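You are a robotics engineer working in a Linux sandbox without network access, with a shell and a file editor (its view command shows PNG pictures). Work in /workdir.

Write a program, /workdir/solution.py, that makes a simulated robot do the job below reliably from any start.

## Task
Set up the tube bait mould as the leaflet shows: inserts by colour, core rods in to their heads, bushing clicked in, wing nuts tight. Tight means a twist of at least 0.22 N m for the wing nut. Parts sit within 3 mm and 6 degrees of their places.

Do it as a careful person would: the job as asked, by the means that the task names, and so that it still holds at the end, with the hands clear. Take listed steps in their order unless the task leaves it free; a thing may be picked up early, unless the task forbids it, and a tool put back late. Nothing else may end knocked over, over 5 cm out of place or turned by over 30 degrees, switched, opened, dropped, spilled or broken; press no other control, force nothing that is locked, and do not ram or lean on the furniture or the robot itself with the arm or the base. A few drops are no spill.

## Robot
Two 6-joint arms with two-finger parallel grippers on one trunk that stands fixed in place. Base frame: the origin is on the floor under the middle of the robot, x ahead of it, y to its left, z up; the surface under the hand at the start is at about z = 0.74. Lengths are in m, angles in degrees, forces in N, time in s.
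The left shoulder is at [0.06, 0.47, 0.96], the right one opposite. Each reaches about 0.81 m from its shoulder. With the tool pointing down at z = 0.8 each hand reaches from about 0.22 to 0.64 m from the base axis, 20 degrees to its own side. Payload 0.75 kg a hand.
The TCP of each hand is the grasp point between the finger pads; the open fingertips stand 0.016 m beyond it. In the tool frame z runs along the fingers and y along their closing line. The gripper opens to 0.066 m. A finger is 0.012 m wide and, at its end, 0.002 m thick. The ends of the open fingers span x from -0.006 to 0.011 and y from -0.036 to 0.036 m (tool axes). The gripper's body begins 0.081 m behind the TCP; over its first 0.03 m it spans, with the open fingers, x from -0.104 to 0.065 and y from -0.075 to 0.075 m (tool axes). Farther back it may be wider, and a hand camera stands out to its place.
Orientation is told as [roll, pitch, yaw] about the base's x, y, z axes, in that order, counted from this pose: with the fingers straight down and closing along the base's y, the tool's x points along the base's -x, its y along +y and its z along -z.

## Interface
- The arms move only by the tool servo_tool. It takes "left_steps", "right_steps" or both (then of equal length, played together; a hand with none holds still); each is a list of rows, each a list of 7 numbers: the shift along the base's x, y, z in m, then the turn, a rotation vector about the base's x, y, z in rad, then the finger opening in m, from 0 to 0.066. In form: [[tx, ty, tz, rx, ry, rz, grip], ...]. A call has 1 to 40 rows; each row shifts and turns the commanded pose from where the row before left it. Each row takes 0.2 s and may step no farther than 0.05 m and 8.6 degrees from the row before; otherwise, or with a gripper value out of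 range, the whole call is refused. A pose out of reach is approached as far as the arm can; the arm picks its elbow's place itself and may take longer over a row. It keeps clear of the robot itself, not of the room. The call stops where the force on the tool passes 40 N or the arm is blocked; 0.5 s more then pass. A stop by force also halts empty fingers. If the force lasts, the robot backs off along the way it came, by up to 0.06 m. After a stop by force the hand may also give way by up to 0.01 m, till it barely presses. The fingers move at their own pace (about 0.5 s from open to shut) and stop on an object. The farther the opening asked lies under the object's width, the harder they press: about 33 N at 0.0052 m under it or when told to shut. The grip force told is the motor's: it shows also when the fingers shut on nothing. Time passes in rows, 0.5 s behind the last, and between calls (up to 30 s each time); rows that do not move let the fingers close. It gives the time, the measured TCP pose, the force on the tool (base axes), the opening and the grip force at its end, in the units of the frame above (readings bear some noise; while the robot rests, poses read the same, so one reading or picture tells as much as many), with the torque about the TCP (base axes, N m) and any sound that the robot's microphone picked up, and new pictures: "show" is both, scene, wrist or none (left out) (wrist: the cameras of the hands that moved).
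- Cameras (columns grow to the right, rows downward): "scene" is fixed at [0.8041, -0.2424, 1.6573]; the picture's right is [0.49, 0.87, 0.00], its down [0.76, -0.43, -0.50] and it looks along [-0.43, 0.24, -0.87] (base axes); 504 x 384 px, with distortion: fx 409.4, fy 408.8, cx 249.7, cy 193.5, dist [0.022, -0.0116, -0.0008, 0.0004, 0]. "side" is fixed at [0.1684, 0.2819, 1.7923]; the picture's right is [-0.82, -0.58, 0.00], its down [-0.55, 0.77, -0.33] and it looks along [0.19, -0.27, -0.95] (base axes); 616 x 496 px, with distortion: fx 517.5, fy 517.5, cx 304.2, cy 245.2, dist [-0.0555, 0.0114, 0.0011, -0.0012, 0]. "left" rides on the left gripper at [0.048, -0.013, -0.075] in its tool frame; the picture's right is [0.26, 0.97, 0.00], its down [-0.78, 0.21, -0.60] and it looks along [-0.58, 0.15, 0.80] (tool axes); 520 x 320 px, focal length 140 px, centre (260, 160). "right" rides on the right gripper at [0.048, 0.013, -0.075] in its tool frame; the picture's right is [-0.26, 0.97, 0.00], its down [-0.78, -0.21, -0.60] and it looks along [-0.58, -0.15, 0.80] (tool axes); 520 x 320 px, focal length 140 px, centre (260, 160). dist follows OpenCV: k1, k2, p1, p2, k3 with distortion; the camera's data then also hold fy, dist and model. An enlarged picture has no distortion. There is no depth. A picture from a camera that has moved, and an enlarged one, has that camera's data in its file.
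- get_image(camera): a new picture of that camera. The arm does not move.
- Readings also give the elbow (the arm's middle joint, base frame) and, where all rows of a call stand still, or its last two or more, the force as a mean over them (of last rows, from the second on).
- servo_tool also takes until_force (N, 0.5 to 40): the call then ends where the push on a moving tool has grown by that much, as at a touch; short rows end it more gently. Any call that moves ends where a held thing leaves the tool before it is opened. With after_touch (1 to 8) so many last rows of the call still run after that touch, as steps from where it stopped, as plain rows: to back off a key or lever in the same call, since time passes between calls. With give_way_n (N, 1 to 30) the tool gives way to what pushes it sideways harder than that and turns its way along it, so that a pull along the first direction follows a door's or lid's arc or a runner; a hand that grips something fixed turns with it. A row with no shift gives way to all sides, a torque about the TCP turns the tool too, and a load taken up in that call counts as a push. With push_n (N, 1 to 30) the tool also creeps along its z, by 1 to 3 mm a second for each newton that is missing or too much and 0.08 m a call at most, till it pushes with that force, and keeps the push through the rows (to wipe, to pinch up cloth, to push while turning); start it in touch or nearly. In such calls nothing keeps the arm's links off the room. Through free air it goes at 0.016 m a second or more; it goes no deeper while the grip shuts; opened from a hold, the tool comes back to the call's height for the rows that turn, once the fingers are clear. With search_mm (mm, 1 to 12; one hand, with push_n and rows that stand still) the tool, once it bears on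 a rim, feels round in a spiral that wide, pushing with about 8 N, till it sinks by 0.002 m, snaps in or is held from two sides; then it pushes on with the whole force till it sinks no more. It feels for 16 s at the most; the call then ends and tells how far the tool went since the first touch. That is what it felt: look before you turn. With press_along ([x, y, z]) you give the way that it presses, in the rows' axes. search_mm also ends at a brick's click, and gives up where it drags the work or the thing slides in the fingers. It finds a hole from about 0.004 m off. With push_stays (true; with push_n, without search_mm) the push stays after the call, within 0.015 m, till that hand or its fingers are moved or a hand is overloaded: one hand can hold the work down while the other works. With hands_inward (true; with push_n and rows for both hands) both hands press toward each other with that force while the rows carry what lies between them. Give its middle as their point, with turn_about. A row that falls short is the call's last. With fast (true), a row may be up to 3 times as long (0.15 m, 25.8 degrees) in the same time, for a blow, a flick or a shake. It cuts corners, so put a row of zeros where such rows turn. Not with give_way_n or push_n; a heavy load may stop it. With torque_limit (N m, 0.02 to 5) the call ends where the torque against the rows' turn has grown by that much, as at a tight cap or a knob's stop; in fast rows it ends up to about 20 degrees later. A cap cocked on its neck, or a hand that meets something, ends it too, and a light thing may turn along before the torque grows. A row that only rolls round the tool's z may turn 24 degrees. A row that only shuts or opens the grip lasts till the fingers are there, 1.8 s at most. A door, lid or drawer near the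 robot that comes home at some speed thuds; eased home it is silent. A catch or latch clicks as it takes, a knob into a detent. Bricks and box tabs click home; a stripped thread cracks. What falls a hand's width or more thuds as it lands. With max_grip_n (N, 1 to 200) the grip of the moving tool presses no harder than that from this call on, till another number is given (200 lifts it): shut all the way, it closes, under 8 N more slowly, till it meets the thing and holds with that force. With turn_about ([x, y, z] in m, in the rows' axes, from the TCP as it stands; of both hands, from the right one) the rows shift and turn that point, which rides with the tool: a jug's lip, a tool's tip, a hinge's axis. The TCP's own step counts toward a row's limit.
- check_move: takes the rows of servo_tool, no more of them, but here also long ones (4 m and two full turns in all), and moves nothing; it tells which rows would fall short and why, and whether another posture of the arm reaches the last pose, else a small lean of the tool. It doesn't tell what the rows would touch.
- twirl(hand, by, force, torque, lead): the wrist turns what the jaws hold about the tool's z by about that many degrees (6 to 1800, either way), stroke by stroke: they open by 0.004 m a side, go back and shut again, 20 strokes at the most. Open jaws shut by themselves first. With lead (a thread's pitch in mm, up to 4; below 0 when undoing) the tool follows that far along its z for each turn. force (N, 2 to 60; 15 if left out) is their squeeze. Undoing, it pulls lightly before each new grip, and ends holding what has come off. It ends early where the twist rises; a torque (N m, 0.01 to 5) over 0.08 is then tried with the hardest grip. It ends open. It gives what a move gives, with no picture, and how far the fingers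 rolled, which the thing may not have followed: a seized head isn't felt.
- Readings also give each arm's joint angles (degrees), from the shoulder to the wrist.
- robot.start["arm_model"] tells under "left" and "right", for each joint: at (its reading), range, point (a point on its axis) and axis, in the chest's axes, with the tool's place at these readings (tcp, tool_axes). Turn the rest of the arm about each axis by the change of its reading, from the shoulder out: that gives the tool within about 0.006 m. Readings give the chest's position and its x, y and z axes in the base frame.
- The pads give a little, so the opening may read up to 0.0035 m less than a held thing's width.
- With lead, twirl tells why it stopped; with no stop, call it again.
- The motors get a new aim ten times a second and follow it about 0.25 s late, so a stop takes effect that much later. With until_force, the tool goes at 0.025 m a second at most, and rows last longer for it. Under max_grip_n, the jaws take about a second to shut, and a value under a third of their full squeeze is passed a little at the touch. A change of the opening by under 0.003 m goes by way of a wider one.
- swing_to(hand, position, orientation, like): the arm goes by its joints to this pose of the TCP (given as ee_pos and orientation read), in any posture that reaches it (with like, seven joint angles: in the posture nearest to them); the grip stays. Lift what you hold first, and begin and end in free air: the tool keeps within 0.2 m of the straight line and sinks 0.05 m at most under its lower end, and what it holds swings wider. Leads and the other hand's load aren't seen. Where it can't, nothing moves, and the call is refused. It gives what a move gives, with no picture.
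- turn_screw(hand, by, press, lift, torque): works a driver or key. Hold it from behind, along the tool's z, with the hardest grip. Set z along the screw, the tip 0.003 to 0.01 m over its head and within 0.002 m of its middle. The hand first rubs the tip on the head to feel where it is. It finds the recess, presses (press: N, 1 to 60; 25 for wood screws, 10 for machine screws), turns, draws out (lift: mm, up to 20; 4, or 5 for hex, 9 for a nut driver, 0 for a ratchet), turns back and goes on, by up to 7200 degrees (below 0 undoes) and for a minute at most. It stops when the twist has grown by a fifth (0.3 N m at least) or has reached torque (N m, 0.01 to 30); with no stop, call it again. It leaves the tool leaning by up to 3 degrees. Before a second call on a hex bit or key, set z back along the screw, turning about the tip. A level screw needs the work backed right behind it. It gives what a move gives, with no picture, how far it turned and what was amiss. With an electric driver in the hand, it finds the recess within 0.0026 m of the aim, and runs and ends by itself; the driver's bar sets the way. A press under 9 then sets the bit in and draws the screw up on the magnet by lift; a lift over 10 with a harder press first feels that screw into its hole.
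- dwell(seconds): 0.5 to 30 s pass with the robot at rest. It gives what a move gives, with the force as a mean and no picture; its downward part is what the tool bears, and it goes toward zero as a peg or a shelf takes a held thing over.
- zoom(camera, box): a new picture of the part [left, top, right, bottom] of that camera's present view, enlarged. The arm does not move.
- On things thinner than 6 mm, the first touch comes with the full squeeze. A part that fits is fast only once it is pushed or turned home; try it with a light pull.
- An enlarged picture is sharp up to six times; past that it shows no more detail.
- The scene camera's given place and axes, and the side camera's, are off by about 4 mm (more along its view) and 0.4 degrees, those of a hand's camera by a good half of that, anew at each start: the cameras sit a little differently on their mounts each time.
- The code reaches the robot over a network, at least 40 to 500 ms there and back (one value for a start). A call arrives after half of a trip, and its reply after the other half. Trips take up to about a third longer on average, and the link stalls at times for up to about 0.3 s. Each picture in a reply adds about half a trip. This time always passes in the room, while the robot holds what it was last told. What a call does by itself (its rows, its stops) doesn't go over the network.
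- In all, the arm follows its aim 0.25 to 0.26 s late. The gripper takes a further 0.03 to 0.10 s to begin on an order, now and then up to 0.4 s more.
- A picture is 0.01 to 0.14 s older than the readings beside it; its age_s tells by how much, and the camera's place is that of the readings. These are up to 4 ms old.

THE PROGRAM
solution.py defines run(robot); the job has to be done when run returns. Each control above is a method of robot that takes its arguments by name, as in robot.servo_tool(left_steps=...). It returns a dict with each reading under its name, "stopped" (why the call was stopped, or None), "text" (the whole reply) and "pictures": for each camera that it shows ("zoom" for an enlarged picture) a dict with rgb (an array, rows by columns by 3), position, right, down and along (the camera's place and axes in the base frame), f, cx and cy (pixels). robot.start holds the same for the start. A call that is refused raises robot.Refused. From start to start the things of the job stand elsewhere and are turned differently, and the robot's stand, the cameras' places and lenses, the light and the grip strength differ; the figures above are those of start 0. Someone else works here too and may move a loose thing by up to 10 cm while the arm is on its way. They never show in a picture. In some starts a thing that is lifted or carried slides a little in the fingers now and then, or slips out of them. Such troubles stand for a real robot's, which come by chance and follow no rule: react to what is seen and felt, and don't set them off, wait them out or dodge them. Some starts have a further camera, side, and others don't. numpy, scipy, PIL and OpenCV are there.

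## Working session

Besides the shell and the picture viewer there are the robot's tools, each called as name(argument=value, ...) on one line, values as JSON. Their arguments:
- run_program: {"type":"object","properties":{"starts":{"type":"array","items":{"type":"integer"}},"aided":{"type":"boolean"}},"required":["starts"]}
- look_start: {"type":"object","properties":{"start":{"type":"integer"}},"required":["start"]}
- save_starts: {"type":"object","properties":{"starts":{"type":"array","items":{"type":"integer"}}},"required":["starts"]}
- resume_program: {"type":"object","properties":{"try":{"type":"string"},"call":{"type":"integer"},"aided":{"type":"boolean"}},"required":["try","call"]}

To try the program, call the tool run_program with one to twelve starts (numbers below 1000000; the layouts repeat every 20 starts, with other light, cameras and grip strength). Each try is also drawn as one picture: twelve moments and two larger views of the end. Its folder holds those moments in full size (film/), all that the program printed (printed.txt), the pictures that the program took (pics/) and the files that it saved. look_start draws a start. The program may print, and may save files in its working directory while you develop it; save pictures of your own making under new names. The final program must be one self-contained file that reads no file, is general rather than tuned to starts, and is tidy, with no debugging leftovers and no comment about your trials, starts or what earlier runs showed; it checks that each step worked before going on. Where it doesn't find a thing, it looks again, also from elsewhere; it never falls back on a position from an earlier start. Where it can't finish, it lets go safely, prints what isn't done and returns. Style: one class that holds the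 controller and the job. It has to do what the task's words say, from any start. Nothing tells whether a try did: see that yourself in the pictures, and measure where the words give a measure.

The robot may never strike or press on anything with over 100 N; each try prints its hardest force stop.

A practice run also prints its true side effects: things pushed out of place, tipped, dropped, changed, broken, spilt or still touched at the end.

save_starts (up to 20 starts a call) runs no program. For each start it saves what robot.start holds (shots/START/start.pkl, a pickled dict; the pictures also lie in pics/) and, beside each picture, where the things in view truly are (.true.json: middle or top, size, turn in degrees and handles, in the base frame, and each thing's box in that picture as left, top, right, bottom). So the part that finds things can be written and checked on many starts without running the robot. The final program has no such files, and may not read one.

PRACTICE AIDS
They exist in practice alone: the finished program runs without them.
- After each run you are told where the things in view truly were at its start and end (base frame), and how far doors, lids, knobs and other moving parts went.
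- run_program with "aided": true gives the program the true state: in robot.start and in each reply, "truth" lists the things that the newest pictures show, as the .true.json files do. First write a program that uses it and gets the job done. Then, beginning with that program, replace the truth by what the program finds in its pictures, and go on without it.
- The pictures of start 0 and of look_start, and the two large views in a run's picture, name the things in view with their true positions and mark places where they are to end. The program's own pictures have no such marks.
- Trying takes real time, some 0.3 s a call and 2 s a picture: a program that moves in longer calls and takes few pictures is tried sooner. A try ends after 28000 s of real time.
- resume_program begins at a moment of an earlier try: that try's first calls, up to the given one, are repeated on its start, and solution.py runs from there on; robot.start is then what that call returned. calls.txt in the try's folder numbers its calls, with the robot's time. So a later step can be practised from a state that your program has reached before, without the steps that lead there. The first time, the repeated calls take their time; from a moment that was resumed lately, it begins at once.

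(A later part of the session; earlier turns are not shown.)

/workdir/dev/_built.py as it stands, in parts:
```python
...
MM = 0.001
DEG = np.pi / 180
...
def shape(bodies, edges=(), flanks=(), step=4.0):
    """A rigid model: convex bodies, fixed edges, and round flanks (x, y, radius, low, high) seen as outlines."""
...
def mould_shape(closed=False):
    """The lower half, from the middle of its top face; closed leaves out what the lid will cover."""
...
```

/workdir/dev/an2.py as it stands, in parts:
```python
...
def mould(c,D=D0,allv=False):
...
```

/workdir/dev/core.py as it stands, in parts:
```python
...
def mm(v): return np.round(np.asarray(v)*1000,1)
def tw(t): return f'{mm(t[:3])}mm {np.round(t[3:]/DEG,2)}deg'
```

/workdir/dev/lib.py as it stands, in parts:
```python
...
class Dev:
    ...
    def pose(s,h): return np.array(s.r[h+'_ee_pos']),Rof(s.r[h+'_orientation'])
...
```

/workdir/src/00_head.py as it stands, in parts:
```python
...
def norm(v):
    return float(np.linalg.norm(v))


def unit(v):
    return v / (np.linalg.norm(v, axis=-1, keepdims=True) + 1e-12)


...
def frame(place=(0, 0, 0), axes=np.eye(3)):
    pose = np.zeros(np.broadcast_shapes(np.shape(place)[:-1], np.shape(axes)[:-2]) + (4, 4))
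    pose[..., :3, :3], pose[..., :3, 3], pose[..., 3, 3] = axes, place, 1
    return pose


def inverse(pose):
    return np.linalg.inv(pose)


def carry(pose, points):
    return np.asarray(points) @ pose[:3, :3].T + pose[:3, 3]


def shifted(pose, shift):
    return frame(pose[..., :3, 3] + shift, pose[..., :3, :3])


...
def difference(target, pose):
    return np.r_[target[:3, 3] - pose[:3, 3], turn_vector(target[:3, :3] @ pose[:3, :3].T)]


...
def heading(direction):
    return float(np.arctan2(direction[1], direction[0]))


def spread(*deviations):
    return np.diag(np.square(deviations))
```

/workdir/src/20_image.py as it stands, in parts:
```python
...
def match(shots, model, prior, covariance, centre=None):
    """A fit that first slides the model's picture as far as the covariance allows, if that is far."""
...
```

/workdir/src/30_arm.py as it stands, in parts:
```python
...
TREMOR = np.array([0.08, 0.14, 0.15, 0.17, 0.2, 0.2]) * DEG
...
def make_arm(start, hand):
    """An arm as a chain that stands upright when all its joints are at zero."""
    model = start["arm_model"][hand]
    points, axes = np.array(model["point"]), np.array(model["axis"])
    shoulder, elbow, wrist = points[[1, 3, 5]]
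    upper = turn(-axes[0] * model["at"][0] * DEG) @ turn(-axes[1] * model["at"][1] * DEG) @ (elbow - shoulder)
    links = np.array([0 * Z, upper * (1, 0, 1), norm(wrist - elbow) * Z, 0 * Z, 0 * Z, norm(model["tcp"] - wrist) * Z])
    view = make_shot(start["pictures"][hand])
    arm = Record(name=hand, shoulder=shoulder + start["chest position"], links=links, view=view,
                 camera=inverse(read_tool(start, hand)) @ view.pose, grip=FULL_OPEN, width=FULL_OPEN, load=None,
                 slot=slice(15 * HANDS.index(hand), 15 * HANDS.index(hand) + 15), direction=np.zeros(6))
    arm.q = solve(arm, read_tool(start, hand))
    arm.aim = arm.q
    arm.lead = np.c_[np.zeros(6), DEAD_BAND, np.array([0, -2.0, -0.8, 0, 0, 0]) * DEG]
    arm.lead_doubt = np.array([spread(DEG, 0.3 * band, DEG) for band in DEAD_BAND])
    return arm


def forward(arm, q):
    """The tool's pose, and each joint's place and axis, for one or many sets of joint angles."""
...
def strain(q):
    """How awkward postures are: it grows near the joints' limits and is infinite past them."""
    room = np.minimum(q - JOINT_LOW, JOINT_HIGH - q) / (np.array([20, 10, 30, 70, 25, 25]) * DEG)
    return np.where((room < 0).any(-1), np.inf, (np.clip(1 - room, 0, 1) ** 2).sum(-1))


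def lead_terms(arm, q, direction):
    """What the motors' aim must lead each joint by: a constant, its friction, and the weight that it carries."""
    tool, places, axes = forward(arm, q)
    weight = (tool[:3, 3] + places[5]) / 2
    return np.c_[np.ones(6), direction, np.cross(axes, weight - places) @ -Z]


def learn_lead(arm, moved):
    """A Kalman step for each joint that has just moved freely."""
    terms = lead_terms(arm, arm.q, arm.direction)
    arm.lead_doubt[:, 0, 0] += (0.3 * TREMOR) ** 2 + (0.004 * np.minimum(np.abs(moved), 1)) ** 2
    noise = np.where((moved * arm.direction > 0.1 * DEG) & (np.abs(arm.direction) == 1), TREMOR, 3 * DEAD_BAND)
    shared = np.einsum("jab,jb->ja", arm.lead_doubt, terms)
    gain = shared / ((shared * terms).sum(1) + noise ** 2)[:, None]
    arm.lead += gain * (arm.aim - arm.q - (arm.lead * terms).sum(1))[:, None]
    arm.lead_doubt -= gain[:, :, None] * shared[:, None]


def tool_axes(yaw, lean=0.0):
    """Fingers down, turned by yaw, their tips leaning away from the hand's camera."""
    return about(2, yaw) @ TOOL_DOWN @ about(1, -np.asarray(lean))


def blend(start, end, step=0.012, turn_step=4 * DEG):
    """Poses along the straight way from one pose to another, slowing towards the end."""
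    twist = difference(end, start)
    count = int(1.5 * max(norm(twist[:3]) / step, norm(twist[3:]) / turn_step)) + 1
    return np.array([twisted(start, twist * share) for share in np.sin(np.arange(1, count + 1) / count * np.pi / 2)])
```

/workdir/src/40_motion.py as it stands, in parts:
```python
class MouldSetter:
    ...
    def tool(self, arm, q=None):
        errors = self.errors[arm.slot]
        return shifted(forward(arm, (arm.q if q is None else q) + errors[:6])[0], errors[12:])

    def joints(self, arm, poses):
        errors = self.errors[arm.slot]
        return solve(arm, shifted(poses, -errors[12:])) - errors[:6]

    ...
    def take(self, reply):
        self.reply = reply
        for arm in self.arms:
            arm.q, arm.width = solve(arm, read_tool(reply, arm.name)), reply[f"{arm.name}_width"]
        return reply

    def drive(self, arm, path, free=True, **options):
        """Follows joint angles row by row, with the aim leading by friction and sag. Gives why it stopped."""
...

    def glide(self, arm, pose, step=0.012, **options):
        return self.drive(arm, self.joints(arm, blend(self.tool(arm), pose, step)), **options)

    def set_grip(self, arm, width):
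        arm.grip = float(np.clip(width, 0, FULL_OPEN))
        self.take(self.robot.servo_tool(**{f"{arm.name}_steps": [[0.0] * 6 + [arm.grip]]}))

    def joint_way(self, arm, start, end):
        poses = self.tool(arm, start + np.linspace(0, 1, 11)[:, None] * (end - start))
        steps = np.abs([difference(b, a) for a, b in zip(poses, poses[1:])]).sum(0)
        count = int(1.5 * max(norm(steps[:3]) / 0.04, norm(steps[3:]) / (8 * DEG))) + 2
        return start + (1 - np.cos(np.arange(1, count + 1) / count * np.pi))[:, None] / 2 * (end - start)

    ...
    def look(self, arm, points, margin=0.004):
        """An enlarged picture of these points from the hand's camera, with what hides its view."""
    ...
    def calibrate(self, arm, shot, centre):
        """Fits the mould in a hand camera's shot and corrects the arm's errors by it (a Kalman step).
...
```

```bash
cd /workdir && cat > dev/harness.py <<'E'
"""Development wrapper: logs every call, keeps checkpoints, replays logs offline."""
from core import *
import json
class Proxy:
    def __init__(s,robot,n0=0):
        s.robot=robot; s.start=robot.start; s.Refused=getattr(robot,'Refused',RuntimeError); s.n=n0
        s.f=open('calls.pkl','wb'); pickle.dump(('start',{},robot.start),s.f); s.out=open('log.txt','w'); s.last=robot.start
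    def p(s,*a): print(f'[{s.n}]',*a,file=s.out,flush=True)
    def __getattr__(s,name):
        def f(**kw):
            r=getattr(s.robot,name)(**kw); s.n+=1
            small=dict(r)
            if r.get('pictures'): small['pictures']={k:{a:b for a,b in p.items() if a!='rgb'} for k,p in r['pictures'].items()}
            pickle.dump((name,kw,small,s.n),s.f); s.f.flush()
            if 'left_ee_pos' in r: s.last=r
            t=[l for l in r['text'].split('\n') if l and not l.startswith(('clock','left_','right_','chest','left joints','right joints'))]
            if name!='zoom' and (r['stopped'] or t): s.p('   ',name,'stopped:',r['stopped'],'|',' / '.join(t)[:400])
            return r
        return f
def true_things(start):
    out={}
    for f in glob.glob(f'/workdir/shots/{start%20}/pics/*.true.json'):
        for t in json.load(open(f))['things']: out[(t['name'],tuple(t['centre']))]=t
    return list(out.values())
def start_number(): return int(os.getcwd().rsplit('start',1)[1].split('_')[0])
def true_mould(start):
    rods=sorted(t['centre'] for t in true_things(start) if t['name']=='core rod')
    w=sorted(t['centre'] for t in true_things(start) if 'washer' in t['name'])
    return frame([w[0][0]+.075,min(a[1] for a in w)-.225,.776])
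def load_calls(d):
    f=open(d+'/calls.pkl','rb'); L=[]
    while True:
        try: L.append(pickle.load(f))
        except EOFError: return L
E
cat > dev/xlib.py <<'E'
from harness import *
class X1(MouldSetter):
    def setup(s):
        s.p=s.robot.p; s.sn=start_number()
        s.mould=Record(shape=mould_shape(),pose=true_mould(s.sn)); s.L,s.R=s.arms
    def go(s,arm,pose,floor=0.86):
        q=s.joints(arm,pose); assert np.isfinite(strain(q)),(q/DEG)
        here=s.tool(arm)
        if here[2,3]<floor-0.01: s.glide(arm,shifted(here,(floor-here[2,3])*Z),0.03)
        up=shifted(pose,max(0,floor-pose[2,3])*Z)
        P=s.tool(arm,s.joint_way(arm,arm.q,s.joints(arm,up))); P[:,2,3]=np.maximum(P[:,2,3],floor-.01)
        path=s.joints(arm,P)
        if up[2,3]>pose[2,3]+1e-4: path=np.vstack([path,s.joints(arm,blend(up,pose))])
        r=s.drive(arm,path); s.p('go',arm.name,tw(difference(pose,s.tool(arm))),r)
    def park(s,arm): s.go(arm,frame([.3,arm.shoulder[1],1.0],tool_axes(0)))
    def view(s,arm,target,dist,yaw,lean):
        A=tool_axes(yaw*DEG,lean*DEG)
        return frame(target-A@(arm.camera[:3,3]+dist*unit(np.array([-.2,0,1.]))),A)
    def cal(s,arm):
        M=s.mould.pose; c=M[:3,3]; az=heading(c-arm.shoulder)/DEG
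        n=0
        for d,yaw,lean in ((.2,az*.3,10),(.17,az*.3,20),(.16,az,35),(.2,az*.5-np.sign(az)*60,15),(.16,az+np.sign(az)*70,10),(.15,az+np.sign(az)*110,-15),(.17,az+np.sign(az)*160,-30),(.15,az*.5,0),(.14,az,20)):
            v=s.view(arm,c,d,yaw,lean)
            if not np.isfinite(strain(s.joints(arm,v))): s.p('skip',d,yaw,lean); continue
            s.go(arm,v,0.83); seen=s.see_mould(arm,c)
    def see_mould(s,arm,c):
        shot=s.look(arm,carry(s.mould.pose,s.mould.shape.corners)); before=s.mould.pose; cam0=shot.pose
        seen=s.calibrate(arm,shot,c); e=s.errors[arm.slot]; s.shot=shot
        s.p('cal',int(shot.f),None if seen is None else tw(difference(cam0@inverse(shot.pose)@seen,before)),(e[:6]/DEG).round(1),mm(e[6:9]))
        return seen
    def settle(s,arm,pose,tol=.6*MM,n=4):
        for k in range(n):
            s.glide(arm,pose,0.008); d=difference(pose,s.tool(arm)); s.p('settle',tw(d))
            if norm(d[:3])<tol: break
    def F(s,arm): return np.array(s.reply.get(arm.name+'_mean force',s.reply[arm.name+'_force']))
    def save(s,name):
        d={k:v for k,v in s.__dict__.items() if k not in('robot','p','shot')}
        pickle.dump(d,open(f'{name}.pkl','wb')); s.p('CHECKPOINT',name)
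    def load(s,f):
        s.__dict__.update(pickle.load(open(f,'rb'))); s.p=s.robot.p
E
cat > dev/exp.py <<'E'
from xlib import *
def run(robot):
    J=X1(Proxy(robot)); J.setup(); p=J.p; L,R=J.arms
    J.park(L); J.cal(R); J.save('calR')
    M=J.mould.pose; a=R
    J.set_grip(a,0); 
    A=tool_axes(45*DEG,0)
    for spot,A in ((carry(M,[-.02,-.09,0]),tool_axes(50*DEG,10*DEG)),):
        tip=lambda: carry(J.tool(a),[0,0,.016])
        T=frame(spot-A@[0,0,.016],A)
        J.go(a,shifted(T,.02*Z)); seen=J.see_mould(a,spot); p('seen',tw(difference(seen,J.mould.pose)))
        J.settle(a,shifted(T,.004*Z))
        for dz in (2,1,0,-1,-2,-4,-6,-8,-11,-14,-8,-4,0,2,4):
            J.drive(a,J.joints(a,np.array([shifted(T,dz*MM*Z)]*4)),free=False); p('press',dz,mm(tip()-spot),J.F(a),((a.aim-a.q)/DEG).round(2))
        # until_force
        for k in range(3):
            J.settle(a,shifted(T,.010*Z),n=2); aim0=a.aim.copy(); l0=a.lead[:,0].copy()
            r=J.drive(a,J.joints(a,blend(J.tool(a),shifted(T,-.025*Z),.003)),free=False,until_force=(4,8,15)[k]); p('touch',r,mm(tip()-spot),J.F(a))
            J.take(J.robot.dwell(seconds=.5)); p('dwell',mm(tip()-spot),J.F(a))
            J.glide(a,shifted(T,.02*Z)); p('up',tw(difference(shifted(T,.02*Z),J.tool(a))),((a.lead[:,0]-l0)/DEG).round(2))
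            J.glide(a,shifted(T,.015*Z)); p('down',tw(difference(shifted(T,.015*Z),J.tool(a))),((a.lead[:,0]-l0)/DEG).round(2))
        # push_n
        J.settle(a,shifted(T,.002*Z),n=2); l0=a.lead[:,0].copy()
        r=J.drive(a,[a.q]*10,free=False,push_n=8,press_along=[0,0,-1]); p('push',r,mm(tip()-spot),J.F(a))
        J.take(J.robot.dwell(seconds=.5)); p('dwell',mm(tip()-spot),J.F(a))
        J.glide(a,shifted(T,.02*Z)); p('up',tw(difference(shifted(T,.02*Z),J.tool(a))),((a.lead[:,0]-l0)/DEG).round(2))
        J.glide(a,shifted(T,.015*Z)); p('down',tw(difference(shifted(T,.015*Z),J.tool(a))),((a.lead[:,0]-l0)/DEG).round(2))
    # sideways stiffness
    for spot,d,A in ((carry(M,[-.05,-.085,-.01]),X,tool_axes(90*DEG,0)),(carry(M,[-.02,-.1,-.01]),Y,tool_axes(0,0))):
        T=frame(spot-A@[0,0,.016],A)
        J.go(a,shifted(T,-.015*d)); J.settle(a,shifted(T,-.009*d))
        for x in (-7,-5,-3,-1,1,3,6,9,12,6,0,-4,-8):
            J.drive(a,J.joints(a,np.array([shifted(T,x*MM*d)]*4)),free=False); p('side',x,mm(tip()-spot),J.F(a),((a.aim-a.q)/DEG).round(2))
        J.glide(a,shifted(T,-.015*d))
    J.go(a,shifted(T,.1*Z)); p(R.lead/DEG)
E
cat solution.py
```

```text
import sys
sys.path.insert(0,'/workdir/dev')
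from exp import run
```

run_program(starts=[0])

```text
start 0: the program ran to its end; ended at 168 s after 93 calls; force stops 0; side effects: none; picture: runs/008_start0/film.png
truly, at the start (base frame, m): guide pin middle [0.303, -0.042, 0.766], turned -22.0 degrees; guide pin middle [0.489, -0.092, 0.766], turned -31.0 degrees; red skirt insert middle [0.331, -0.245, 0.759], turned -95.0 degrees; core rod middle [0.526, -0.14, 0.765], turned -90.0 degrees; gold skirt insert middle [0.344, -0.3, 0.759], turned -83.0 degrees; core rod middle [0.526, -0.178, 0.765], turned -90.0 degrees; green skirt insert middle [0.43, -0.119, 0.759], turned -153.0 degrees; core rod middle [0.526, -0.216, 0.765], turned -90.0 degrees; blue skirt insert middle [0.415, -0.27, 0.759], turned -90.0 degrees; core rod middle [0.526, -0.254, 0.765], turned -90.0 degrees; purple skirt insert middle [0.407, -0.166, 0.759], turned -25.0 degrees; core rod middle [0.526, -0.292, 0.765], turned -90.0 degrees; tube mould lid middle [0.535, 0.34, 0.784], turned -90.0 degrees; clamp washer middle [0.41, 0.275, 0.761], turned -90.0 degrees; clamp washer middle [0.41, 0.325, 0.761], turned -90.0 degrees; sprue bushing middle [0.385, -0.063, 0.762], turned 37.0 degrees
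truly, at the end (base frame, m): guide pin middle [0.303, -0.042, 0.766], turned -22.0 degrees; guide pin middle [0.489, -0.091, 0.766], turned -31.0 degrees; red skirt insert middle [0.331, -0.245, 0.759], turned -95.0 degrees; core rod middle [0.526, -0.14, 0.765], turned -90.0 degrees; gold skirt insert middle [0.344, -0.3, 0.759], turned -83.0 degrees; core rod middle [0.526, -0.178, 0.765], turned -90.0 degrees; green skirt insert middle [0.43, -0.118, 0.759], turned -153.0 degrees; core rod middle [0.526, -0.216, 0.765], turned -90.0 degrees; blue skirt insert middle [0.415, -0.269, 0.759], turned -90.0 degrees; core rod middle [0.526, -0.254, 0.765], turned -90.0 degrees; purple skirt insert middle [0.407, -0.165, 0.759], turned -25.0 degrees; core rod middle [0.526, -0.292, 0.765], turned -90.0 degrees; tube mould lid middle [0.535, 0.341, 0.784], turned -90.0 degrees; clamp washer middle [0.41, 0.276, 0.761], turned -90.0 degrees; clamp washer middle [0.41, 0.326, 0.761], turned -90.0 degrees; sprue bushing middle [0.385, -0.062, 0.762], turned 37.0 degrees
```

```bash
cd /workdir && cat runs/008_start0/log.txt | cut -c1-200; tail -5 runs/008_start0/calls.txt
```

```text
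[1] go left [-0.4  0.7 -9.1]mm [0.7  0.9  0.21]deg None
[1] skip 0.2 15.227402401663667 10
[1] skip 0.17 15.227402401663667 20
[2] go right [ 4.2  2.7 -0.8]mm [-0.09 -1.21 -0.22]deg None
[3] cal 307 [-2.2 -2.2  0.7]mm [-0.08  0.68 -1.68]deg [ 0.1  0.1  0.   0.1 -0.6 -0.9] [ 0.  -0.1  0.1]
[3] skip 0.2 -34.62099599722722 15
[3] skip 0.16 120.75800800554556 10
[3] skip 0.15 160.75800800554555 -15
[4] go right [-4.  -3.2 -6.6]mm [0.95 1.24 0.93]deg None
[5] cal 311 [0.1 3.5 2.4]mm [ 0.58 -0.36  0.26]deg [-0.1  0.2 -0.1  0.6 -0.3 -2. ] [-0.9  0.7  0.4]
[5] skip 0.15 25.37900400277278 0
[5] skip 0.14 50.75800800554556 20
[5] CHECKPOINT calR
[7] go right [-5.5 -2.7 -6.2]mm [-1.59  1.24 -0.01]deg None
[8] cal 299 [ 1.7 -0.1 -0.4]mm [-0.27 -0.17 -0.22]deg [-0.2  0.1 -0.3  1.1 -0.2 -2.7] [-0.6  0.7  0.8]
[8] seen [ 0.1  0.  -0. ]mm [-0.01 -0.   -0.02]deg
[9] settle [-4.3 -0.4 -4. ]mm [-1.5   0.95  0.04]deg
[10] settle [-1.6  3.5  2.9]mm [-0.68  0.2   0.44]deg
[11] settle [-0.3  4.9  3.5]mm [ 0.04 -0.34  0.44]deg
[12] settle [-0.2  4.8  3.5]mm [ 0.4  -0.4   0.46]deg
[13] press 2 [ 1.5 -3.7  0.5] [-4.82 -5.84  7.18] [ 0.5   0.87 -1.2  -1.2   0.1   0.62]
[14] press 1 [ 1.6 -3.6  0.5] [-5.95 -7.06  6.79] [ 0.53  0.92 -1.08 -1.14  0.08  1.09]
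[15] press 0 [ 1.7 -3.5  0.5] [-6.24 -7.27  8.01] [ 0.53  0.97 -0.99 -1.12 -0.1   1.32]
[16] press -1 [ 1.8 -3.4  0.5] [-5.55 -6.61  8.33] [ 0.53  1.03 -0.9  -1.12 -0.36  1.32]
[17] press -2 [ 1.9 -3.3  0.5] [-6.15 -7.    8.93] [ 0.56  1.09 -0.81 -1.24 -0.51  1.42]
[18] press -4 [ 2.6 -3.1  0.8] [-1.99 -2.94 11.91] [ 0.6   1.34 -0.85 -1.4  -0.51  1.46]
[19] press -6 [ 2.9 -2.8  0.8] [-1.74 -2.61 14.55] [ 0.61  1.57 -0.94 -1.41 -0.47  1.46]
[20] press -8 [ 3.1 -2.7  0.8] [-5.08 -6.02 15.69] [ 0.61  1.71 -0.8  -1.41 -0.74  1.47]
[21] press -11 [ 4.  -2.3  0.9] [-4.   -5.18 18.41] [ 0.65  2.13 -1.03 -1.4  -0.53  1.4 ]
[22] press -14 [ 4.2 -2.2  0.9] [ -9.41 -10.76  20.6 ] [ 0.66  2.37 -0.89 -1.4  -0.91  1.4 ]
[23] press -8 [ 4.2 -2.1  1. ] [-6.51 -7.11 14.65] [ 0.65  1.78 -0.95 -1.41 -0.26  1.4 ]
[24] press -4 [ 4.2 -2.2  1.1] [-3.75 -4.45  9.61] [ 0.62  1.42 -1.03 -1.28  0.32  1.31]
[25] press 0 [ 4.1 -2.3  1.1] [3.28 3.22 6.34] [ 0.61  1.01 -1.03 -1.24  0.63  1.31]
[26] press 2 [ 2.9 -3.1  0.7] [0.92 0.3  3.17] [ 0.62  0.88 -1.22 -1.29  0.65  1.27]
[27] press 4 [ 2.3 -4.2  0.6] [ 7.35  7.28 -1.37] [ 0.56 -0.25 -1.33 -1.11  0.61  0.98]
[28] settle [-0.5  4.9  5.5]mm [ 0.46 -0.33  0.27]deg
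[29] settle [-0.8  4.1  2.9]mm [ 0.25 -0.26  0.25]deg
[30]     servo_tool stopped: stopped in row 1 (right hand): the force on the tool changed by as much as was asked; the commanded pose now lies on the row's line, as far along as the tool got | stopped
[30] touch stopped in row 1 (right hand): the force on the tool changed by as much as was asked; the commanded pose now lies on the row's line, as far along as the tool got [ 1.2 -3.4  7.7] [-3.4 -3.2
[31] dwell [ 1.3 -3.5  7.7] [-2.58 -2.32  0.52]
[32] up [0.7 3.3 7.4]mm [ 0.68 -0.68  0.22]deg [ 0.16 -0.21 -0.07 -0.01 -0.17 -0.01]
[33] down [-0.4 -0.5 -1.3]mm [ 0.02 -0.07  0.13]deg [ 0.16 -0.29 -0.06 -0.01 -0.37 -0.05]
[34] settle [-1.8 -3.7 -1.2]mm [-0.64  0.54 -0.15]deg
[35] settle [-0.5 -2.3 -0.9]mm [-0.27  0.07 -0.17]deg
[36]     servo_tool stopped: stopped in row 7 (right hand): the force on the tool changed by as much as was asked; the commanded pose now lies on the row's line, as far along as the tool got | stopped
[36] touch stopped in row 7 (right hand): the force on the tool changed by as much as was asked; the commanded pose now lies on the row's line, as far along as the tool got [1.5 2.9 1.1] [-1.  -1.1 -0
[37] dwell [0.  2.1 1.1] [-1.35 -1.79  0.21]
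[38] up [3.8 2.3 6.1]mm [ 0.91 -1.03  0.3 ]deg [-0.03 -0.54 -0.02 -0.05 -0.65 -0.29]
[39] down [-0.5 -0.5 -3.1]mm [ 0.36  0.01 -0.13]deg [-0.05 -0.54  0.    0.08 -1.13 -0.31]
[40] settle [-2.6 -4.2 -4.3]mm [-0.64  0.54 -0.06]deg
[41] settle [-2.9 -4.2 -5.4]mm [-0.73  0.75 -0.23]deg
[42]     servo_tool stopped: stopped in row 11 (right hand): the force on the tool changed by as much as was asked; the commanded pose now lies on the row's line, as far along as the tool got | stoppe
[42] touch stopped in row 11 (right hand): the force on the tool changed by as much as was asked; the commanded pose now lies on the row's line, as far along as the tool got [2.8 4.1 1.8] [-5.3 -5.2 -
[43] dwell [1.8 4.1 2.8] [-4.7  -4.94  0.21]
[44] up [0.6 0.1 5.2]mm [ 0.4  -0.69 -0.12]deg [ 0.02 -0.9   0.25 -0.09 -0.54  0.18]
[45] down [-2.3 -2.5 -4.7]mm [-0.42  0.19  0.21]deg [ 0.03 -0.94  0.51 -0.18 -0.79  0.12]
[46] settle [-2.4 -1.8 -7.8]mm [-0.5   0.55 -0.12]deg
[47] settle [-0.5  0.3 -2.2]mm [-0.26  0.21  0.27]deg
[48] push None [1.  0.2 1.3] [-4.61 -5.27  9.58]
[49] dwell [1.  0.2 1.3] [-4.66 -5.17  9.26]
[50] up [0.6 1.9 9.2]mm [ 0.1  -0.13  0.25]deg [ 0.01 -0.14 -0.01 -0.    0.36 -0.01]
[51] down [0.3 1.7 3.8]mm [ 0.03 -0.07  0.25]deg [ 0.03 -0.14 -0.03 -0.    0.39 -0.02]
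[53] go right [-0.1 -0.2  6.3]mm [1.5  0.89 0.17]deg None
[54] settle [-3.3 -2.3 -6.4]mm [0.5  1.24 0.24]deg
[55] settle [-2.8 -2.4 -1.7]mm [-0.    1.17  0.17]deg
[56] settle [-1.  -0.7 -0.6]mm [0.17 0.57 0.27]deg
[57] settle [0.7 1.7 2.6]mm [0.55 0.15 0.18]deg
[58] side -7 [-9.8 -2.3 -5. ] [-7.23 -8.44  2.01] [-0.58 -1.57 -0.53  0.68 -1.22 -1.02]
[59] side -5 [-7.6 -2.  -4.9] [-7.65 -9.08  1.28] [-0.56 -1.44 -0.77  0.64 -0.89 -0.99]
[60] side -3 [-5.2 -1.9 -6. ] [-8.17 -9.2   1.55] [-0.54 -1.62 -0.63  0.64 -0.84 -0.96]
[61] side -1 [-3.6 -2.3 -5.2] [-8.01 -9.35  1.54] [-0.53 -1.52 -0.69  0.62 -1.03 -0.94]
[62] side 1 [-3.6 -2.2 -5.2] [-11.44 -12.81   4.5 ] [-0.67 -1.46 -0.82  0.58 -1.24 -0.96]
[63] side 3 [-3.5 -2.1 -5.2] [-11.92 -12.78   5.3 ] [-0.8  -1.17 -1.4   0.5  -1.02 -1.06]
[64] side 6 [-3.6 -2.2 -5.2] [-15.27 -16.43   6.55] [-1.02 -1.26 -1.22  0.49 -1.74 -1.07]
[65] side 9 [-1.4 -0.6 -4.8] [-17.21 -17.45   8.85] [-1.13 -1.36 -0.95  0.36 -1.89 -0.83]
[66] side 12 [-0.4  0.  -4.6] [-17.09 -17.06   8.7 ] [-1.32 -1.06 -1.52  0.36 -1.62 -0.81]
[67] side 6 [-0.1  0.6 -4.4] [ 0.86  2.88 -0.05] [-0.88 -3.64  0.03  0.34 -2.12 -0.74]
[68] side 0 [ 0.1  0.4 -4.2] [10.23 12.59 -3.39] [-0.44 -3.86  0.53  0.45 -1.56 -0.86]
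[69] side -4 [-1.7  0.1 -4.8] [10.72 12.24 -3.95] [-0.1  -4.34  1.36  0.52 -1.99 -0.62]
[70] side -8 [-7.1  0.5 -4.8] [ 9.74 11.41 -3.87] [-0.24 -4.16  1.01  0.52 -1.82 -0.77]
[73] go right [-1.2  0.3 -0.4]mm [-2.85 -0.49  0.41]deg None
[74] settle [2.9 1.1 3.4]mm [-1.97 -1.05  0.39]deg
[75] settle [0.8 1.4 2.9]mm [-1.15 -0.69  0.47]deg
[76] settle [1.1 1.2 3. ]mm [-0.73 -0.32  0.47]deg
[77] settle [1.1 1.2 3.1]mm [-0.73 -0.32  0.47]deg
[78] side -7 [-1.1 -7.6 -1.4] [-7.8  -7.91  1.65] [ 0.78  0.13 -3.93 -2.55  2.26  0.82]
[79] side -5 [-1.  -6.7 -1.8] [-7.9  -8.2   1.51] [ 0.81  0.32 -4.41 -2.4   2.53  0.91]
[80] side -3 [-0.7 -4.5 -2.1] [-8.91 -9.37  1.25] [ 0.79  0.29 -4.4  -2.33  2.62  0.87]
[81] side -1 [-0.7 -2.7 -2.7] [-9.25 -9.87  1.33] [ 0.81  0.31 -4.57 -2.33  2.76  0.79]
[82] side 1 [-0.7 -2.7 -2.7] [-10.3  -11.8    2.33] [ 0.93  0.36 -4.68 -2.28  2.46  0.9 ]
[83] side 3 [-0.7 -2.7 -2.7] [-10.57 -12.87   2.79] [ 1.04  0.79 -5.55 -2.21  2.82  1.1 ]
[84] side 6 [-0.6 -2.8 -2.8] [-13.91 -16.49   5.68] [ 1.21  1.02 -6.04 -2.1   2.64  1.25]
[85] side 9 [ 1.4 -1.1 -2.4] [-14.63 -18.72   6.5 ] [ 1.39  0.62 -5.16 -1.98  1.87  1.42]
[86] side 12 [ 2.9  0.4 -2.2] [-14.71 -18.48   6.5 ] [ 1.6   0.73 -5.35 -1.98  1.95  1.55]
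[87] side 6 [ 2.9  0.4 -2.1] [11.76 10.76 -3.61] [ 1.19 -1.94 -3.74 -1.99  1.95  1.01]
[88] side 0 [ 0.4 -0.3  0.5] [11.77 12.31 -3.43] [ 0.7  -1.97 -3.16 -2.1   1.84  0.26]
[89] side -4 [ 0.2 -3.8  2.4] [ 9.88 10.6  -3.65] [ 0.51 -1.81 -3.09 -2.16  2.13  0.45]
[90] side -8 [-1.5 -8.9 -2.8] [ 6.87  7.14 -1.58] [ 0.51 -1.35 -2.58 -2.28  1.62  0.48]
[93] go right [3.  2.5 2.3]mm [-0.54 -0.18  0.58]deg None
[93] [[ 0.5649  0.0839  0.    ]
 [ 0.4626  1.1296 -1.3829]
 [-4.0248  0.4768 -1.8945]
 [-1.8025  0.2861  1.5748]
 [ 2.366   0.2407 -0.8151]
 [ 0.4067  0.2289  0.    ]]
89 161.9 s servo_tool
90 163.6 s servo_tool
91 164.7 s servo_tool
92 166.4 s servo_tool
93 167.8 s servo_tool
```

```bash
cd /workdir && python3 - <<'E'
s=open('src/30_arm.py').read()
a=s.index('def learn_lead'); b=s.index('def tool_axes')
s=s[:a]+'''def learn_lead(arm, moved):
    """A Kalman step for each joint that has just slid freely, or that stuck although it should have."""
    terms = lead_terms(arm, arm.q, arm.direction)
    surprise = arm.aim - arm.q - (arm.lead * terms).sum(1)
    telling = (np.abs(arm.direction) == 1) & ((moved * arm.direction > 0.1 * DEG) | (surprise * arm.direction > 0))
    arm.lead_doubt[:, 0, 0] += (0.25 * TREMOR) ** 2 + (0.003 * np.minimum(np.abs(moved).max(), 1)) ** 2
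    shared = np.einsum("jab,jb->ja", arm.lead_doubt, terms)
    gain = shared * (telling / ((shared * terms).sum(1) + TREMOR ** 2))[:, None]
    arm.lead += gain * surprise[:, None]
    arm.lead_doubt -= gain[:, :, None] * shared[:, None]


'''+s[b:]
s=s.replace("spread(DEG, 0.3 * band, DEG)","spread(0.3 * DEG, 0.3 * band, DEG)")
open('src/30_arm.py','w').write(s)
s=open('src/40_motion.py').read()
s=s.replace('''    def glide(''','''    def renew_aim(self, arm):
        """In free air: gives the commanded pose a known value again."""
        arm.aim = arm.q + (arm.lead * lead_terms(arm, arm.q, 0 * arm.direction)).sum(1)
        pose = forward(arm, arm.aim)[0]
        angles = Rotation.from_matrix(pose[:3, :3] @ TOOL_DOWN).as_euler("xyz", degrees=True)
        self.take(self.robot.swing_to(hand=arm.name, position=pose[:3, 3].tolist(), orientation=angles.tolist()))
        arm.direction = np.zeros(6)

    def glide(''')
open('src/40_motion.py','w').write(s)
s=open('dev/xlib.py').read()
a=s.index('    def cal('); b=s.index('    def see_mould')
s=s[:a]+'''    def cal(s,arm,n=7):
        c=s.mould.pose[:3,3]
        V=np.array([s.view(arm,c,d,yaw,lean) for d in (.15,.19) for yaw in range(0,360,15) for lean in range(-35,46,10)])
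        Q=s.joints(arm,V); ok=(strain(Q)<1.2)&(V[:,2,3]>.84)&(V[:,0,3]<c[0]+.03); V,Q=V[ok],Q[ok]; cost=strain(Q); s.p('views',len(V))
        done=[]; k=np.argmin(cost+np.abs(V[:,0,1]))
        for i in range(n):
            s.go(arm,V[k],0.85); s.see_mould(arm,c); done.append(Q[k])
            k=np.argmax(np.min([np.linalg.norm(Q-q,axis=1) for q in done],0)-.3*cost)
    def peek(s,arm,c):
        shot=s.look(arm,carry(s.mould.pose,s.mould.shape.corners))
        f=match([shot],s.mould.shape,s.mould.pose,spread(*[2*MM]*3,*[.7*DEG]*3),c)
        return f'true-read {tw(-f.twist)} {f.score:.2f}'
'''+s[b:]
s=s.replace("s.L,s.R=s.arms","s.L,s.R=s.arms\n        for a in s.arms: s.renew_aim(a)")
open('dev/xlib.py','w').write(s)
E
cat > dev/exp.py <<'E'
from xlib import *
def run(robot):
    J=X1(Proxy(robot)); J.setup(); p=J.p; L,R=J.arms
    J.park(L); J.cal(R); J.save('calR')
    M=J.mould.pose; a=R
    J.set_grip(a,0); 
    tip=lambda: carry(J.tool(a),[0,0,.016])
    rng=np.random.default_rng(1)
    for spot,A in ((carry(M,[-.02,-.085,0]),tool_axes(50*DEG,15*DEG)),(carry(M,[-.03,-.072,0]),tool_axes(0*DEG,30*DEG)),(carry(M,[-.02,-.085,0]),tool_axes(230*DEG,-20*DEG))):
        T=frame(spot-A@[0,0,.016],A)
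        if not np.isfinite(strain(J.joints(a,T))): p('no'); continue
        J.go(a,shifted(T,.03*Z)); seen=J.see_mould(a,spot)
        for k in range(3):
            J.settle(a,shifted(T,.015*Z+rng.normal(0,.003,3)),n=2)
            J.settle(a,shifted(T,.003*Z),n=3)
        for dz in (2,0,-3,-8,-14,-3,3):
            J.drive(a,J.joints(a,np.array([shifted(T,dz*MM*Z)]*3)),free=False); p('press',dz,mm(tip()-spot),J.F(a),J.peek(a,spot))
    for spot,d,A in ((carry(M,[-.05,-.085,-.01]),X,tool_axes(90*DEG,10*DEG)),):
        T=frame(spot-A@[0,0,.016],A)
        J.go(a,shifted(T,-.015*d)); J.settle(a,shifted(T,-.009*d))
        for x in (-6,-3,0,3,6,9,0,-8):
            J.drive(a,J.joints(a,np.array([shifted(T,x*MM*d)]*3)),free=False); p('side',x,mm(tip()-spot),J.F(a),J.peek(a,spot))
        J.glide(a,shifted(T,-.015*d))
    J.go(a,shifted(T,.1*Z)); p(R.lead/DEG)
E
```

```text
(no output)
```

run_program(starts=[0])

```text
start 0: the program ran to its end; ended at 176 s after 107 calls; force stops 0; side effects: none; picture: runs/009_start0/film.png
truly, at the start (base frame, m): guide pin middle [0.303, -0.042, 0.766], turned -22.0 degrees; guide pin middle [0.489, -0.092, 0.766], turned -31.0 degrees; red skirt insert middle [0.331, -0.245, 0.759], turned -95.0 degrees; core rod middle [0.526, -0.14, 0.765], turned -90.0 degrees; gold skirt insert middle [0.344, -0.3, 0.759], turned -83.0 degrees; core rod middle [0.526, -0.178, 0.765], turned -90.0 degrees; green skirt insert middle [0.43, -0.119, 0.759], turned -153.0 degrees; core rod middle [0.526, -0.216, 0.765], turned -90.0 degrees; blue skirt insert middle [0.415, -0.27, 0.759], turned -90.0 degrees; core rod middle [0.526, -0.254, 0.765], turned -90.0 degrees; purple skirt insert middle [0.407, -0.166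, 0.759], turned -25.0 degrees; core rod middle [0.526, -0.292, 0.765], turned -90.0 degrees; tube mould lid middle [0.535, 0.34, 0.784], turned -90.0 degrees; clamp washer middle [0.41, 0.275, 0.761], turned -90.0 degrees; clamp washer middle [0.41, 0.325, 0.761], turned -90.0 degrees; sprue bushing middle [0.385, -0.063, 0.762], turned 37.0 degrees
truly, at the end (base frame, m): guide pin middle [0.303, -0.042, 0.766], turned -22.0 degrees; guide pin middle [0.489, -0.092, 0.766], turned -31.0 degrees; red skirt insert middle [0.331, -0.245, 0.759], turned -95.0 degrees; core rod middle [0.526, -0.14, 0.765], turned -90.0 degrees; gold skirt insert middle [0.344, -0.3, 0.759], turned -83.0 degrees; core rod middle [0.526, -0.178, 0.765], turned -90.0 degrees; green skirt insert middle [0.43, -0.119, 0.759], turned -153.0 degrees; core rod middle [0.526, -0.216, 0.765], turned -90.0 degrees; blue skirt insert middle [0.415, -0.27, 0.759], turned -90.0 degrees; core rod middle [0.526, -0.254, 0.765], turned -90.0 degrees; purple skirt insert middle [0.407, -0.166, 0.759], turned -25.0 degrees; core rod middle [0.526, -0.292, 0.765], turned -90.0 degrees; tube mould lid middle [0.535, 0.34, 0.784], turned -90.0 degrees; clamp washer middle [0.41, 0.275, 0.761], turned -90.0 degrees; clamp washer middle [0.41, 0.325, 0.761], turned -90.0 degrees; sprue bushing middle [0.385, -0.063, 0.762], turned 37.0 degrees
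```

```bash
cd /workdir && cat runs/009_start0/log.txt | cut -c1-200
```

```text
[3] go left [ 0.5  0.2 -1.8]mm [-0.1  0.   0.2]deg None
[3] views 51
[4] go right [1.9 2.4 2. ]mm [ 0.21 -0.6   0.21]deg None
[5] cal 315 [-1.5  0.1  4.2]mm [ 1.12 -0.74 -1.56]deg [-0.1  0.1  0.1  0.7 -0.1 -1.8] [-0.2  0.   0.1]
[7] go right [ 0.2 -1.   2.5]mm [ 0.25  0.11 -0.35]deg None
[8] cal 272 [-0.1  0.7  0.3]mm [0.08 0.3  0.12]deg [-0.1  0.1  0.1  0.6 -0.3 -2. ] [-0.5  0.1  0.1]
[9] go right [-1.1  0.3  2. ]mm [0.35 0.06 0.09]deg None
[10] cal 293 [ 2.6 -2.1 -1. ]mm [-0.57  0.11 -0.36]deg [-0.2  0.  -0.2  1.  -0.  -2.6] [-0.6  0.9  1.6]
[11] go right [-0.4  1.2  0.2]mm [-0.13  0.12  0.02]deg None
[12] cal 236 [ 0.2 -0.2 -0.1]mm [-0.07  0.13  0.02]deg [-0.2 -0.  -0.2  1.  -0.  -2.7] [-0.6  0.8  1.9]
[14] go right [-1.9 -0.2 -0.5]mm [-0.22  0.1   0.4 ]deg None
[15] cal 330 [-0.1  0.1 -0.1]mm [0.01 0.   0.04]deg [-0.2 -0.1 -0.2  1.  -0.  -2.7] [-0.6  0.8  2. ]
[16] go right [ 1.2 -0.3  0.7]mm [ 0.15 -0.03 -0.17]deg None
[17] cal 317 [-0.3 -0.1 -0.3]mm [0.   0.03 0.02]deg [-0.2 -0.  -0.2  1.  -0.  -2.7] [-0.7  0.7  2.2]
[18] go right [-0.5 -0.4 -0.1]mm [-0.02  0.12  0.19]deg None
[19] cal 331 [-0.2  0.1 -0.1]mm [-0.1   0.05 -0.04]deg [-0.2 -0.  -0.2  1.  -0.  -2.7] [-0.7  0.6  2.5]
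[19] CHECKPOINT calR
[21] go right [-0.7 -1.6 -3.2]mm [-0.13  0.19  0.14]deg None
[22] cal 309 [ 0.2 -0.1 -0. ]mm [-0.04  0.04  0.01]deg [-0.2 -0.  -0.2  1.  -0.  -2.7] [-0.7  0.6  2.5]
[23] settle [0.9 1.3 0.9]mm [ 0.38 -0.27  0.24]deg
[24] settle [0.5 0.2 0.2]mm [ 0.16 -0.06 -0.26]deg
[25] settle [ 0.  -2.1 -1.5]mm [-0.11 -0.07  0.12]deg
[26] settle [ 0.  -0.5 -0.2]mm [ 0.01  0.23 -0.4 ]deg
[27] settle [-0.5  1.6  2.2]mm [ 0.1  -0.13 -0.27]deg
[28] settle [0.1 1.1 1.4]mm [ 0.17 -0.2  -0.27]deg
[29] settle [-0.1 -0.  -1.2]mm [ 0.01  0.22 -0.2 ]deg
[30] settle [-0.1 -0.  -0.7]mm [ 0.02  0.08 -0.12]deg
[31] settle [-0.1 -0.  -0.6]mm [ 0.02  0.08 -0.12]deg
[32] settle [0.8 2.  1.9]mm [ 0.11 -0.27  0.1 ]deg
[33] settle [ 1.5 -0.2  1.5]mm [-0.04 -0.    0.23]deg
[34] settle [-0.4 -0.3 -2.3]mm [-0.12  0.21  0.18]deg
[35] settle [-0.5 -1.5 -2.3]mm [-0.34  0.28  0.05]deg
[36] settle [ 0.6 -1.  -0.6]mm [-0.25  0.07  0.03]deg
[38] press 2 [-0.3  0.7  3.2] [-7.3  -6.47  4.84] true-read [-0.3  0.1  0.2]mm [ 0.04 -0.28 -0.  ]deg 0.80
[40] press 0 [1.  1.5 3.1] [-5.75 -4.95  7.06] true-read [-0.2 -0.1 -0. ]mm [ 0.06 -0.24 -0.01]deg 0.80
[42] press -3 [1.7 1.8 3.1] [-5.41 -4.94 11.08] true-read [-0.1 -0.   0.4]mm [ 0.06 -0.21  0.02]deg 0.81
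[44] press -8 [2.5 2.5 3. ] [-7.72 -8.23 16.78] true-read [-0.3 -0.2  0.2]mm [ 0.05 -0.27 -0.03]deg 0.81
[46] press -14 [4.3 4.5 3.3] [-5.7  -5.81 20.53] true-read [-0.5 -0.2  0.2]mm [ 0.04 -0.23 -0.04]deg 0.81
[48] press -3 [3.3 3.4 3.3] [0.32 0.57 8.95] true-read [-0.2  0.   0.3]mm [ 0.06 -0.2  -0.  ]deg 0.79
[50] press 3 [ 0.3 -0.9  3. ] [ 7.19  8.09 -1.53] true-read [-0.1 -0.4  0.2]mm [ 0.01 -0.28 -0.03]deg 0.80
[52] go right [1.2 0.9 1.1]mm [ 0.08 -0.21  0.16]deg None
[53] cal 230 [0.  0.1 0.2]mm [-0.04 -0.09 -0.05]deg [-0.2 -0.1 -0.2  1.  -0.1 -2.7] [-0.7  0.6  2.7]
[54] settle [0.  0.5 1.4]mm [ 0.16 -0.21 -0.28]deg
[55] settle [ 0.2 -1.5 -0.4]mm [-0.08  0.09 -0.13]deg
[56] settle [-0.8 -2.6 -2.5]mm [ 0.01  0.2  -0.16]deg
[57] settle [-1.1 -3.  -2.4]mm [-0.16  0.21 -0.36]deg
[58] settle [-0.9 -2.7 -2.4]mm [-0.42  0.22 -0.1 ]deg
[59] settle [2.1 1.4 4.5]mm [ 0.08 -0.31  0.09]deg
[60] settle [1.8 1.5 1.9]mm [ 0.33 -0.42  0.03]deg
[61] settle [ 0.8  0.5 -2.4]mm [-0.34 -0.08 -0.15]deg
[62] settle [ 0.3  0.  -2.5]mm [-0.07  0.1   0.2 ]deg
[63] settle [-0.6 -1.5 -2.6]mm [-0.42  0.22 -0.2 ]deg
[64] settle [ 0.4 -0.4  2.1]mm [ 0.24 -0.42  0.07]deg
[65] settle [0.6 1.2 1.1]mm [ 0.16 -0.21  0.03]deg
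[66] settle [-1.   1.4 -2.5]mm [ 0.27 -0.02  0.29]deg
[67] settle [-1.2  0.9 -2.3]mm [ 0.27  0.19 -0.  ]deg
[68] settle [-1.2  0.7 -2.6]mm [0.19 0.19 0.05]deg
[70] press 2 [ 1.5 -0.3  5.6] [-0.12 -0.53 10.74] true-read [-0.3 -0.2  0.1]mm [0.07 0.11 0.03]deg 0.79
[72] press 0 [1.7 0.4 5.5] [-2.85 -4.83 11.41] true-read [-0.  -0.1  0. ]mm [0.05 0.08 0.04]deg 0.79
[74] press -3 [2.7 1.8 5.7] [-5.7  -8.8  11.57] true-read [-0.2 -0.2  0.1]mm [0.06 0.09 0.03]deg 0.80
[76] press -8 [3.2 3.6 5.5] [-2.34 -2.09 18.21] true-read [-0.5 -0.1 -0. ]mm [0.05 0.09 0.01]deg 0.80
[78] press -14 [5.  5.8 5.7] [ -8.41 -10.83  20.91] true-read [-0.5 -0.2 -0. ]mm [0.05 0.1  0.  ]deg 0.80
[80] press -3 [4.9 5.7 5.8] [1.89 2.64 8.81] true-read [-0.3 -0.  -0.1]mm [0.06 0.13 0.04]deg 0.79
[82] press 3 [3.7 4.1 5.7] [3.77 4.26 6.63] true-read [-0.3 -0.2 -0. ]mm [0.06 0.13 0.01]deg 0.80
[82] no
[84] go right [-1.2  2.2  3. ]mm [0.49 0.33 0.55]deg None
[85] settle [-0.4 -2.3  1.6]mm [-0.15 -0.03 -0.04]deg
[86] settle [-1.  -1.   0.7]mm [ 0.07  0.36 -0.17]deg
[87] settle [ 0.3 -0.5  0.5]mm [ 0.15 -0.04 -0.04]deg
[88] settle [-0.2 -1.6 -0.2]mm [-0.24  0.17 -0.  ]deg
[90] side -6 [-5.2  0.2 -1. ] [-6.77 -6.93  2.09] true-read [-0.4 -0.1 -0.2]mm [-0.11 -0.01 -0.06]deg 0.83
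[92] side -3 [-4.8  0.  -1. ] [-8.53 -8.28  1.96] true-read [-0.4  0.1  0. ]mm [-0.1  -0.   -0.06]deg 0.83
[94] side 0 [-4.6 -0.1 -1.2] [-10.7  -11.27   3.22] true-read [-0.5 -0.1  0. ]mm [-0.08 -0.04 -0.08]deg 0.83
[96] side 3 [-4.6 -0.1 -1.4] [-14.84 -15.02   6.61] true-read [-0.6 -0.2 -0.1]mm [-0.07 -0.01 -0.08]deg 0.83
[98] side 6 [-2.7  1.2 -0.5] [-14.77 -13.78   5.63] true-read [-2.2 -0.6 -0. ]mm [-0.05  0.04 -0.52]deg 0.84
[100] side 9 [-1.3  1.9  0.1] [-15.36 -14.05   6.73] true-read [-0.2  0.2 -1.2]mm [-0.15  0.49 -0.5 ]deg 0.78
[102] side 0 [-1.1 -0.2  0.6] [ 7.62  8.69 -3.17] true-read [ 0.8  0.4 -1.1]mm [-0.11  0.71 -0.4 ]deg 0.77
[104] side -8 [-9.3  0.1  0.4] [ 8.5   9.23 -3.45] true-read [-3.1 -0.5  0. ]mm [-0.08  0.08 -0.85]deg 0.82
[107] go right [-0.4 -1.7  1.5]mm [-0.41 -0.06 -0.08]deg None
[107] [[-0.075   0.1863  0.    ]
 [-0.4433  0.9839 -2.358 ]
 [ 0.8187  0.4633 -1.5567]
 [ 0.2194  0.1622 -0.9997]
 [-0.3478  0.2181  0.2089]
 [-0.1204  0.2083 -0.    ]]
```

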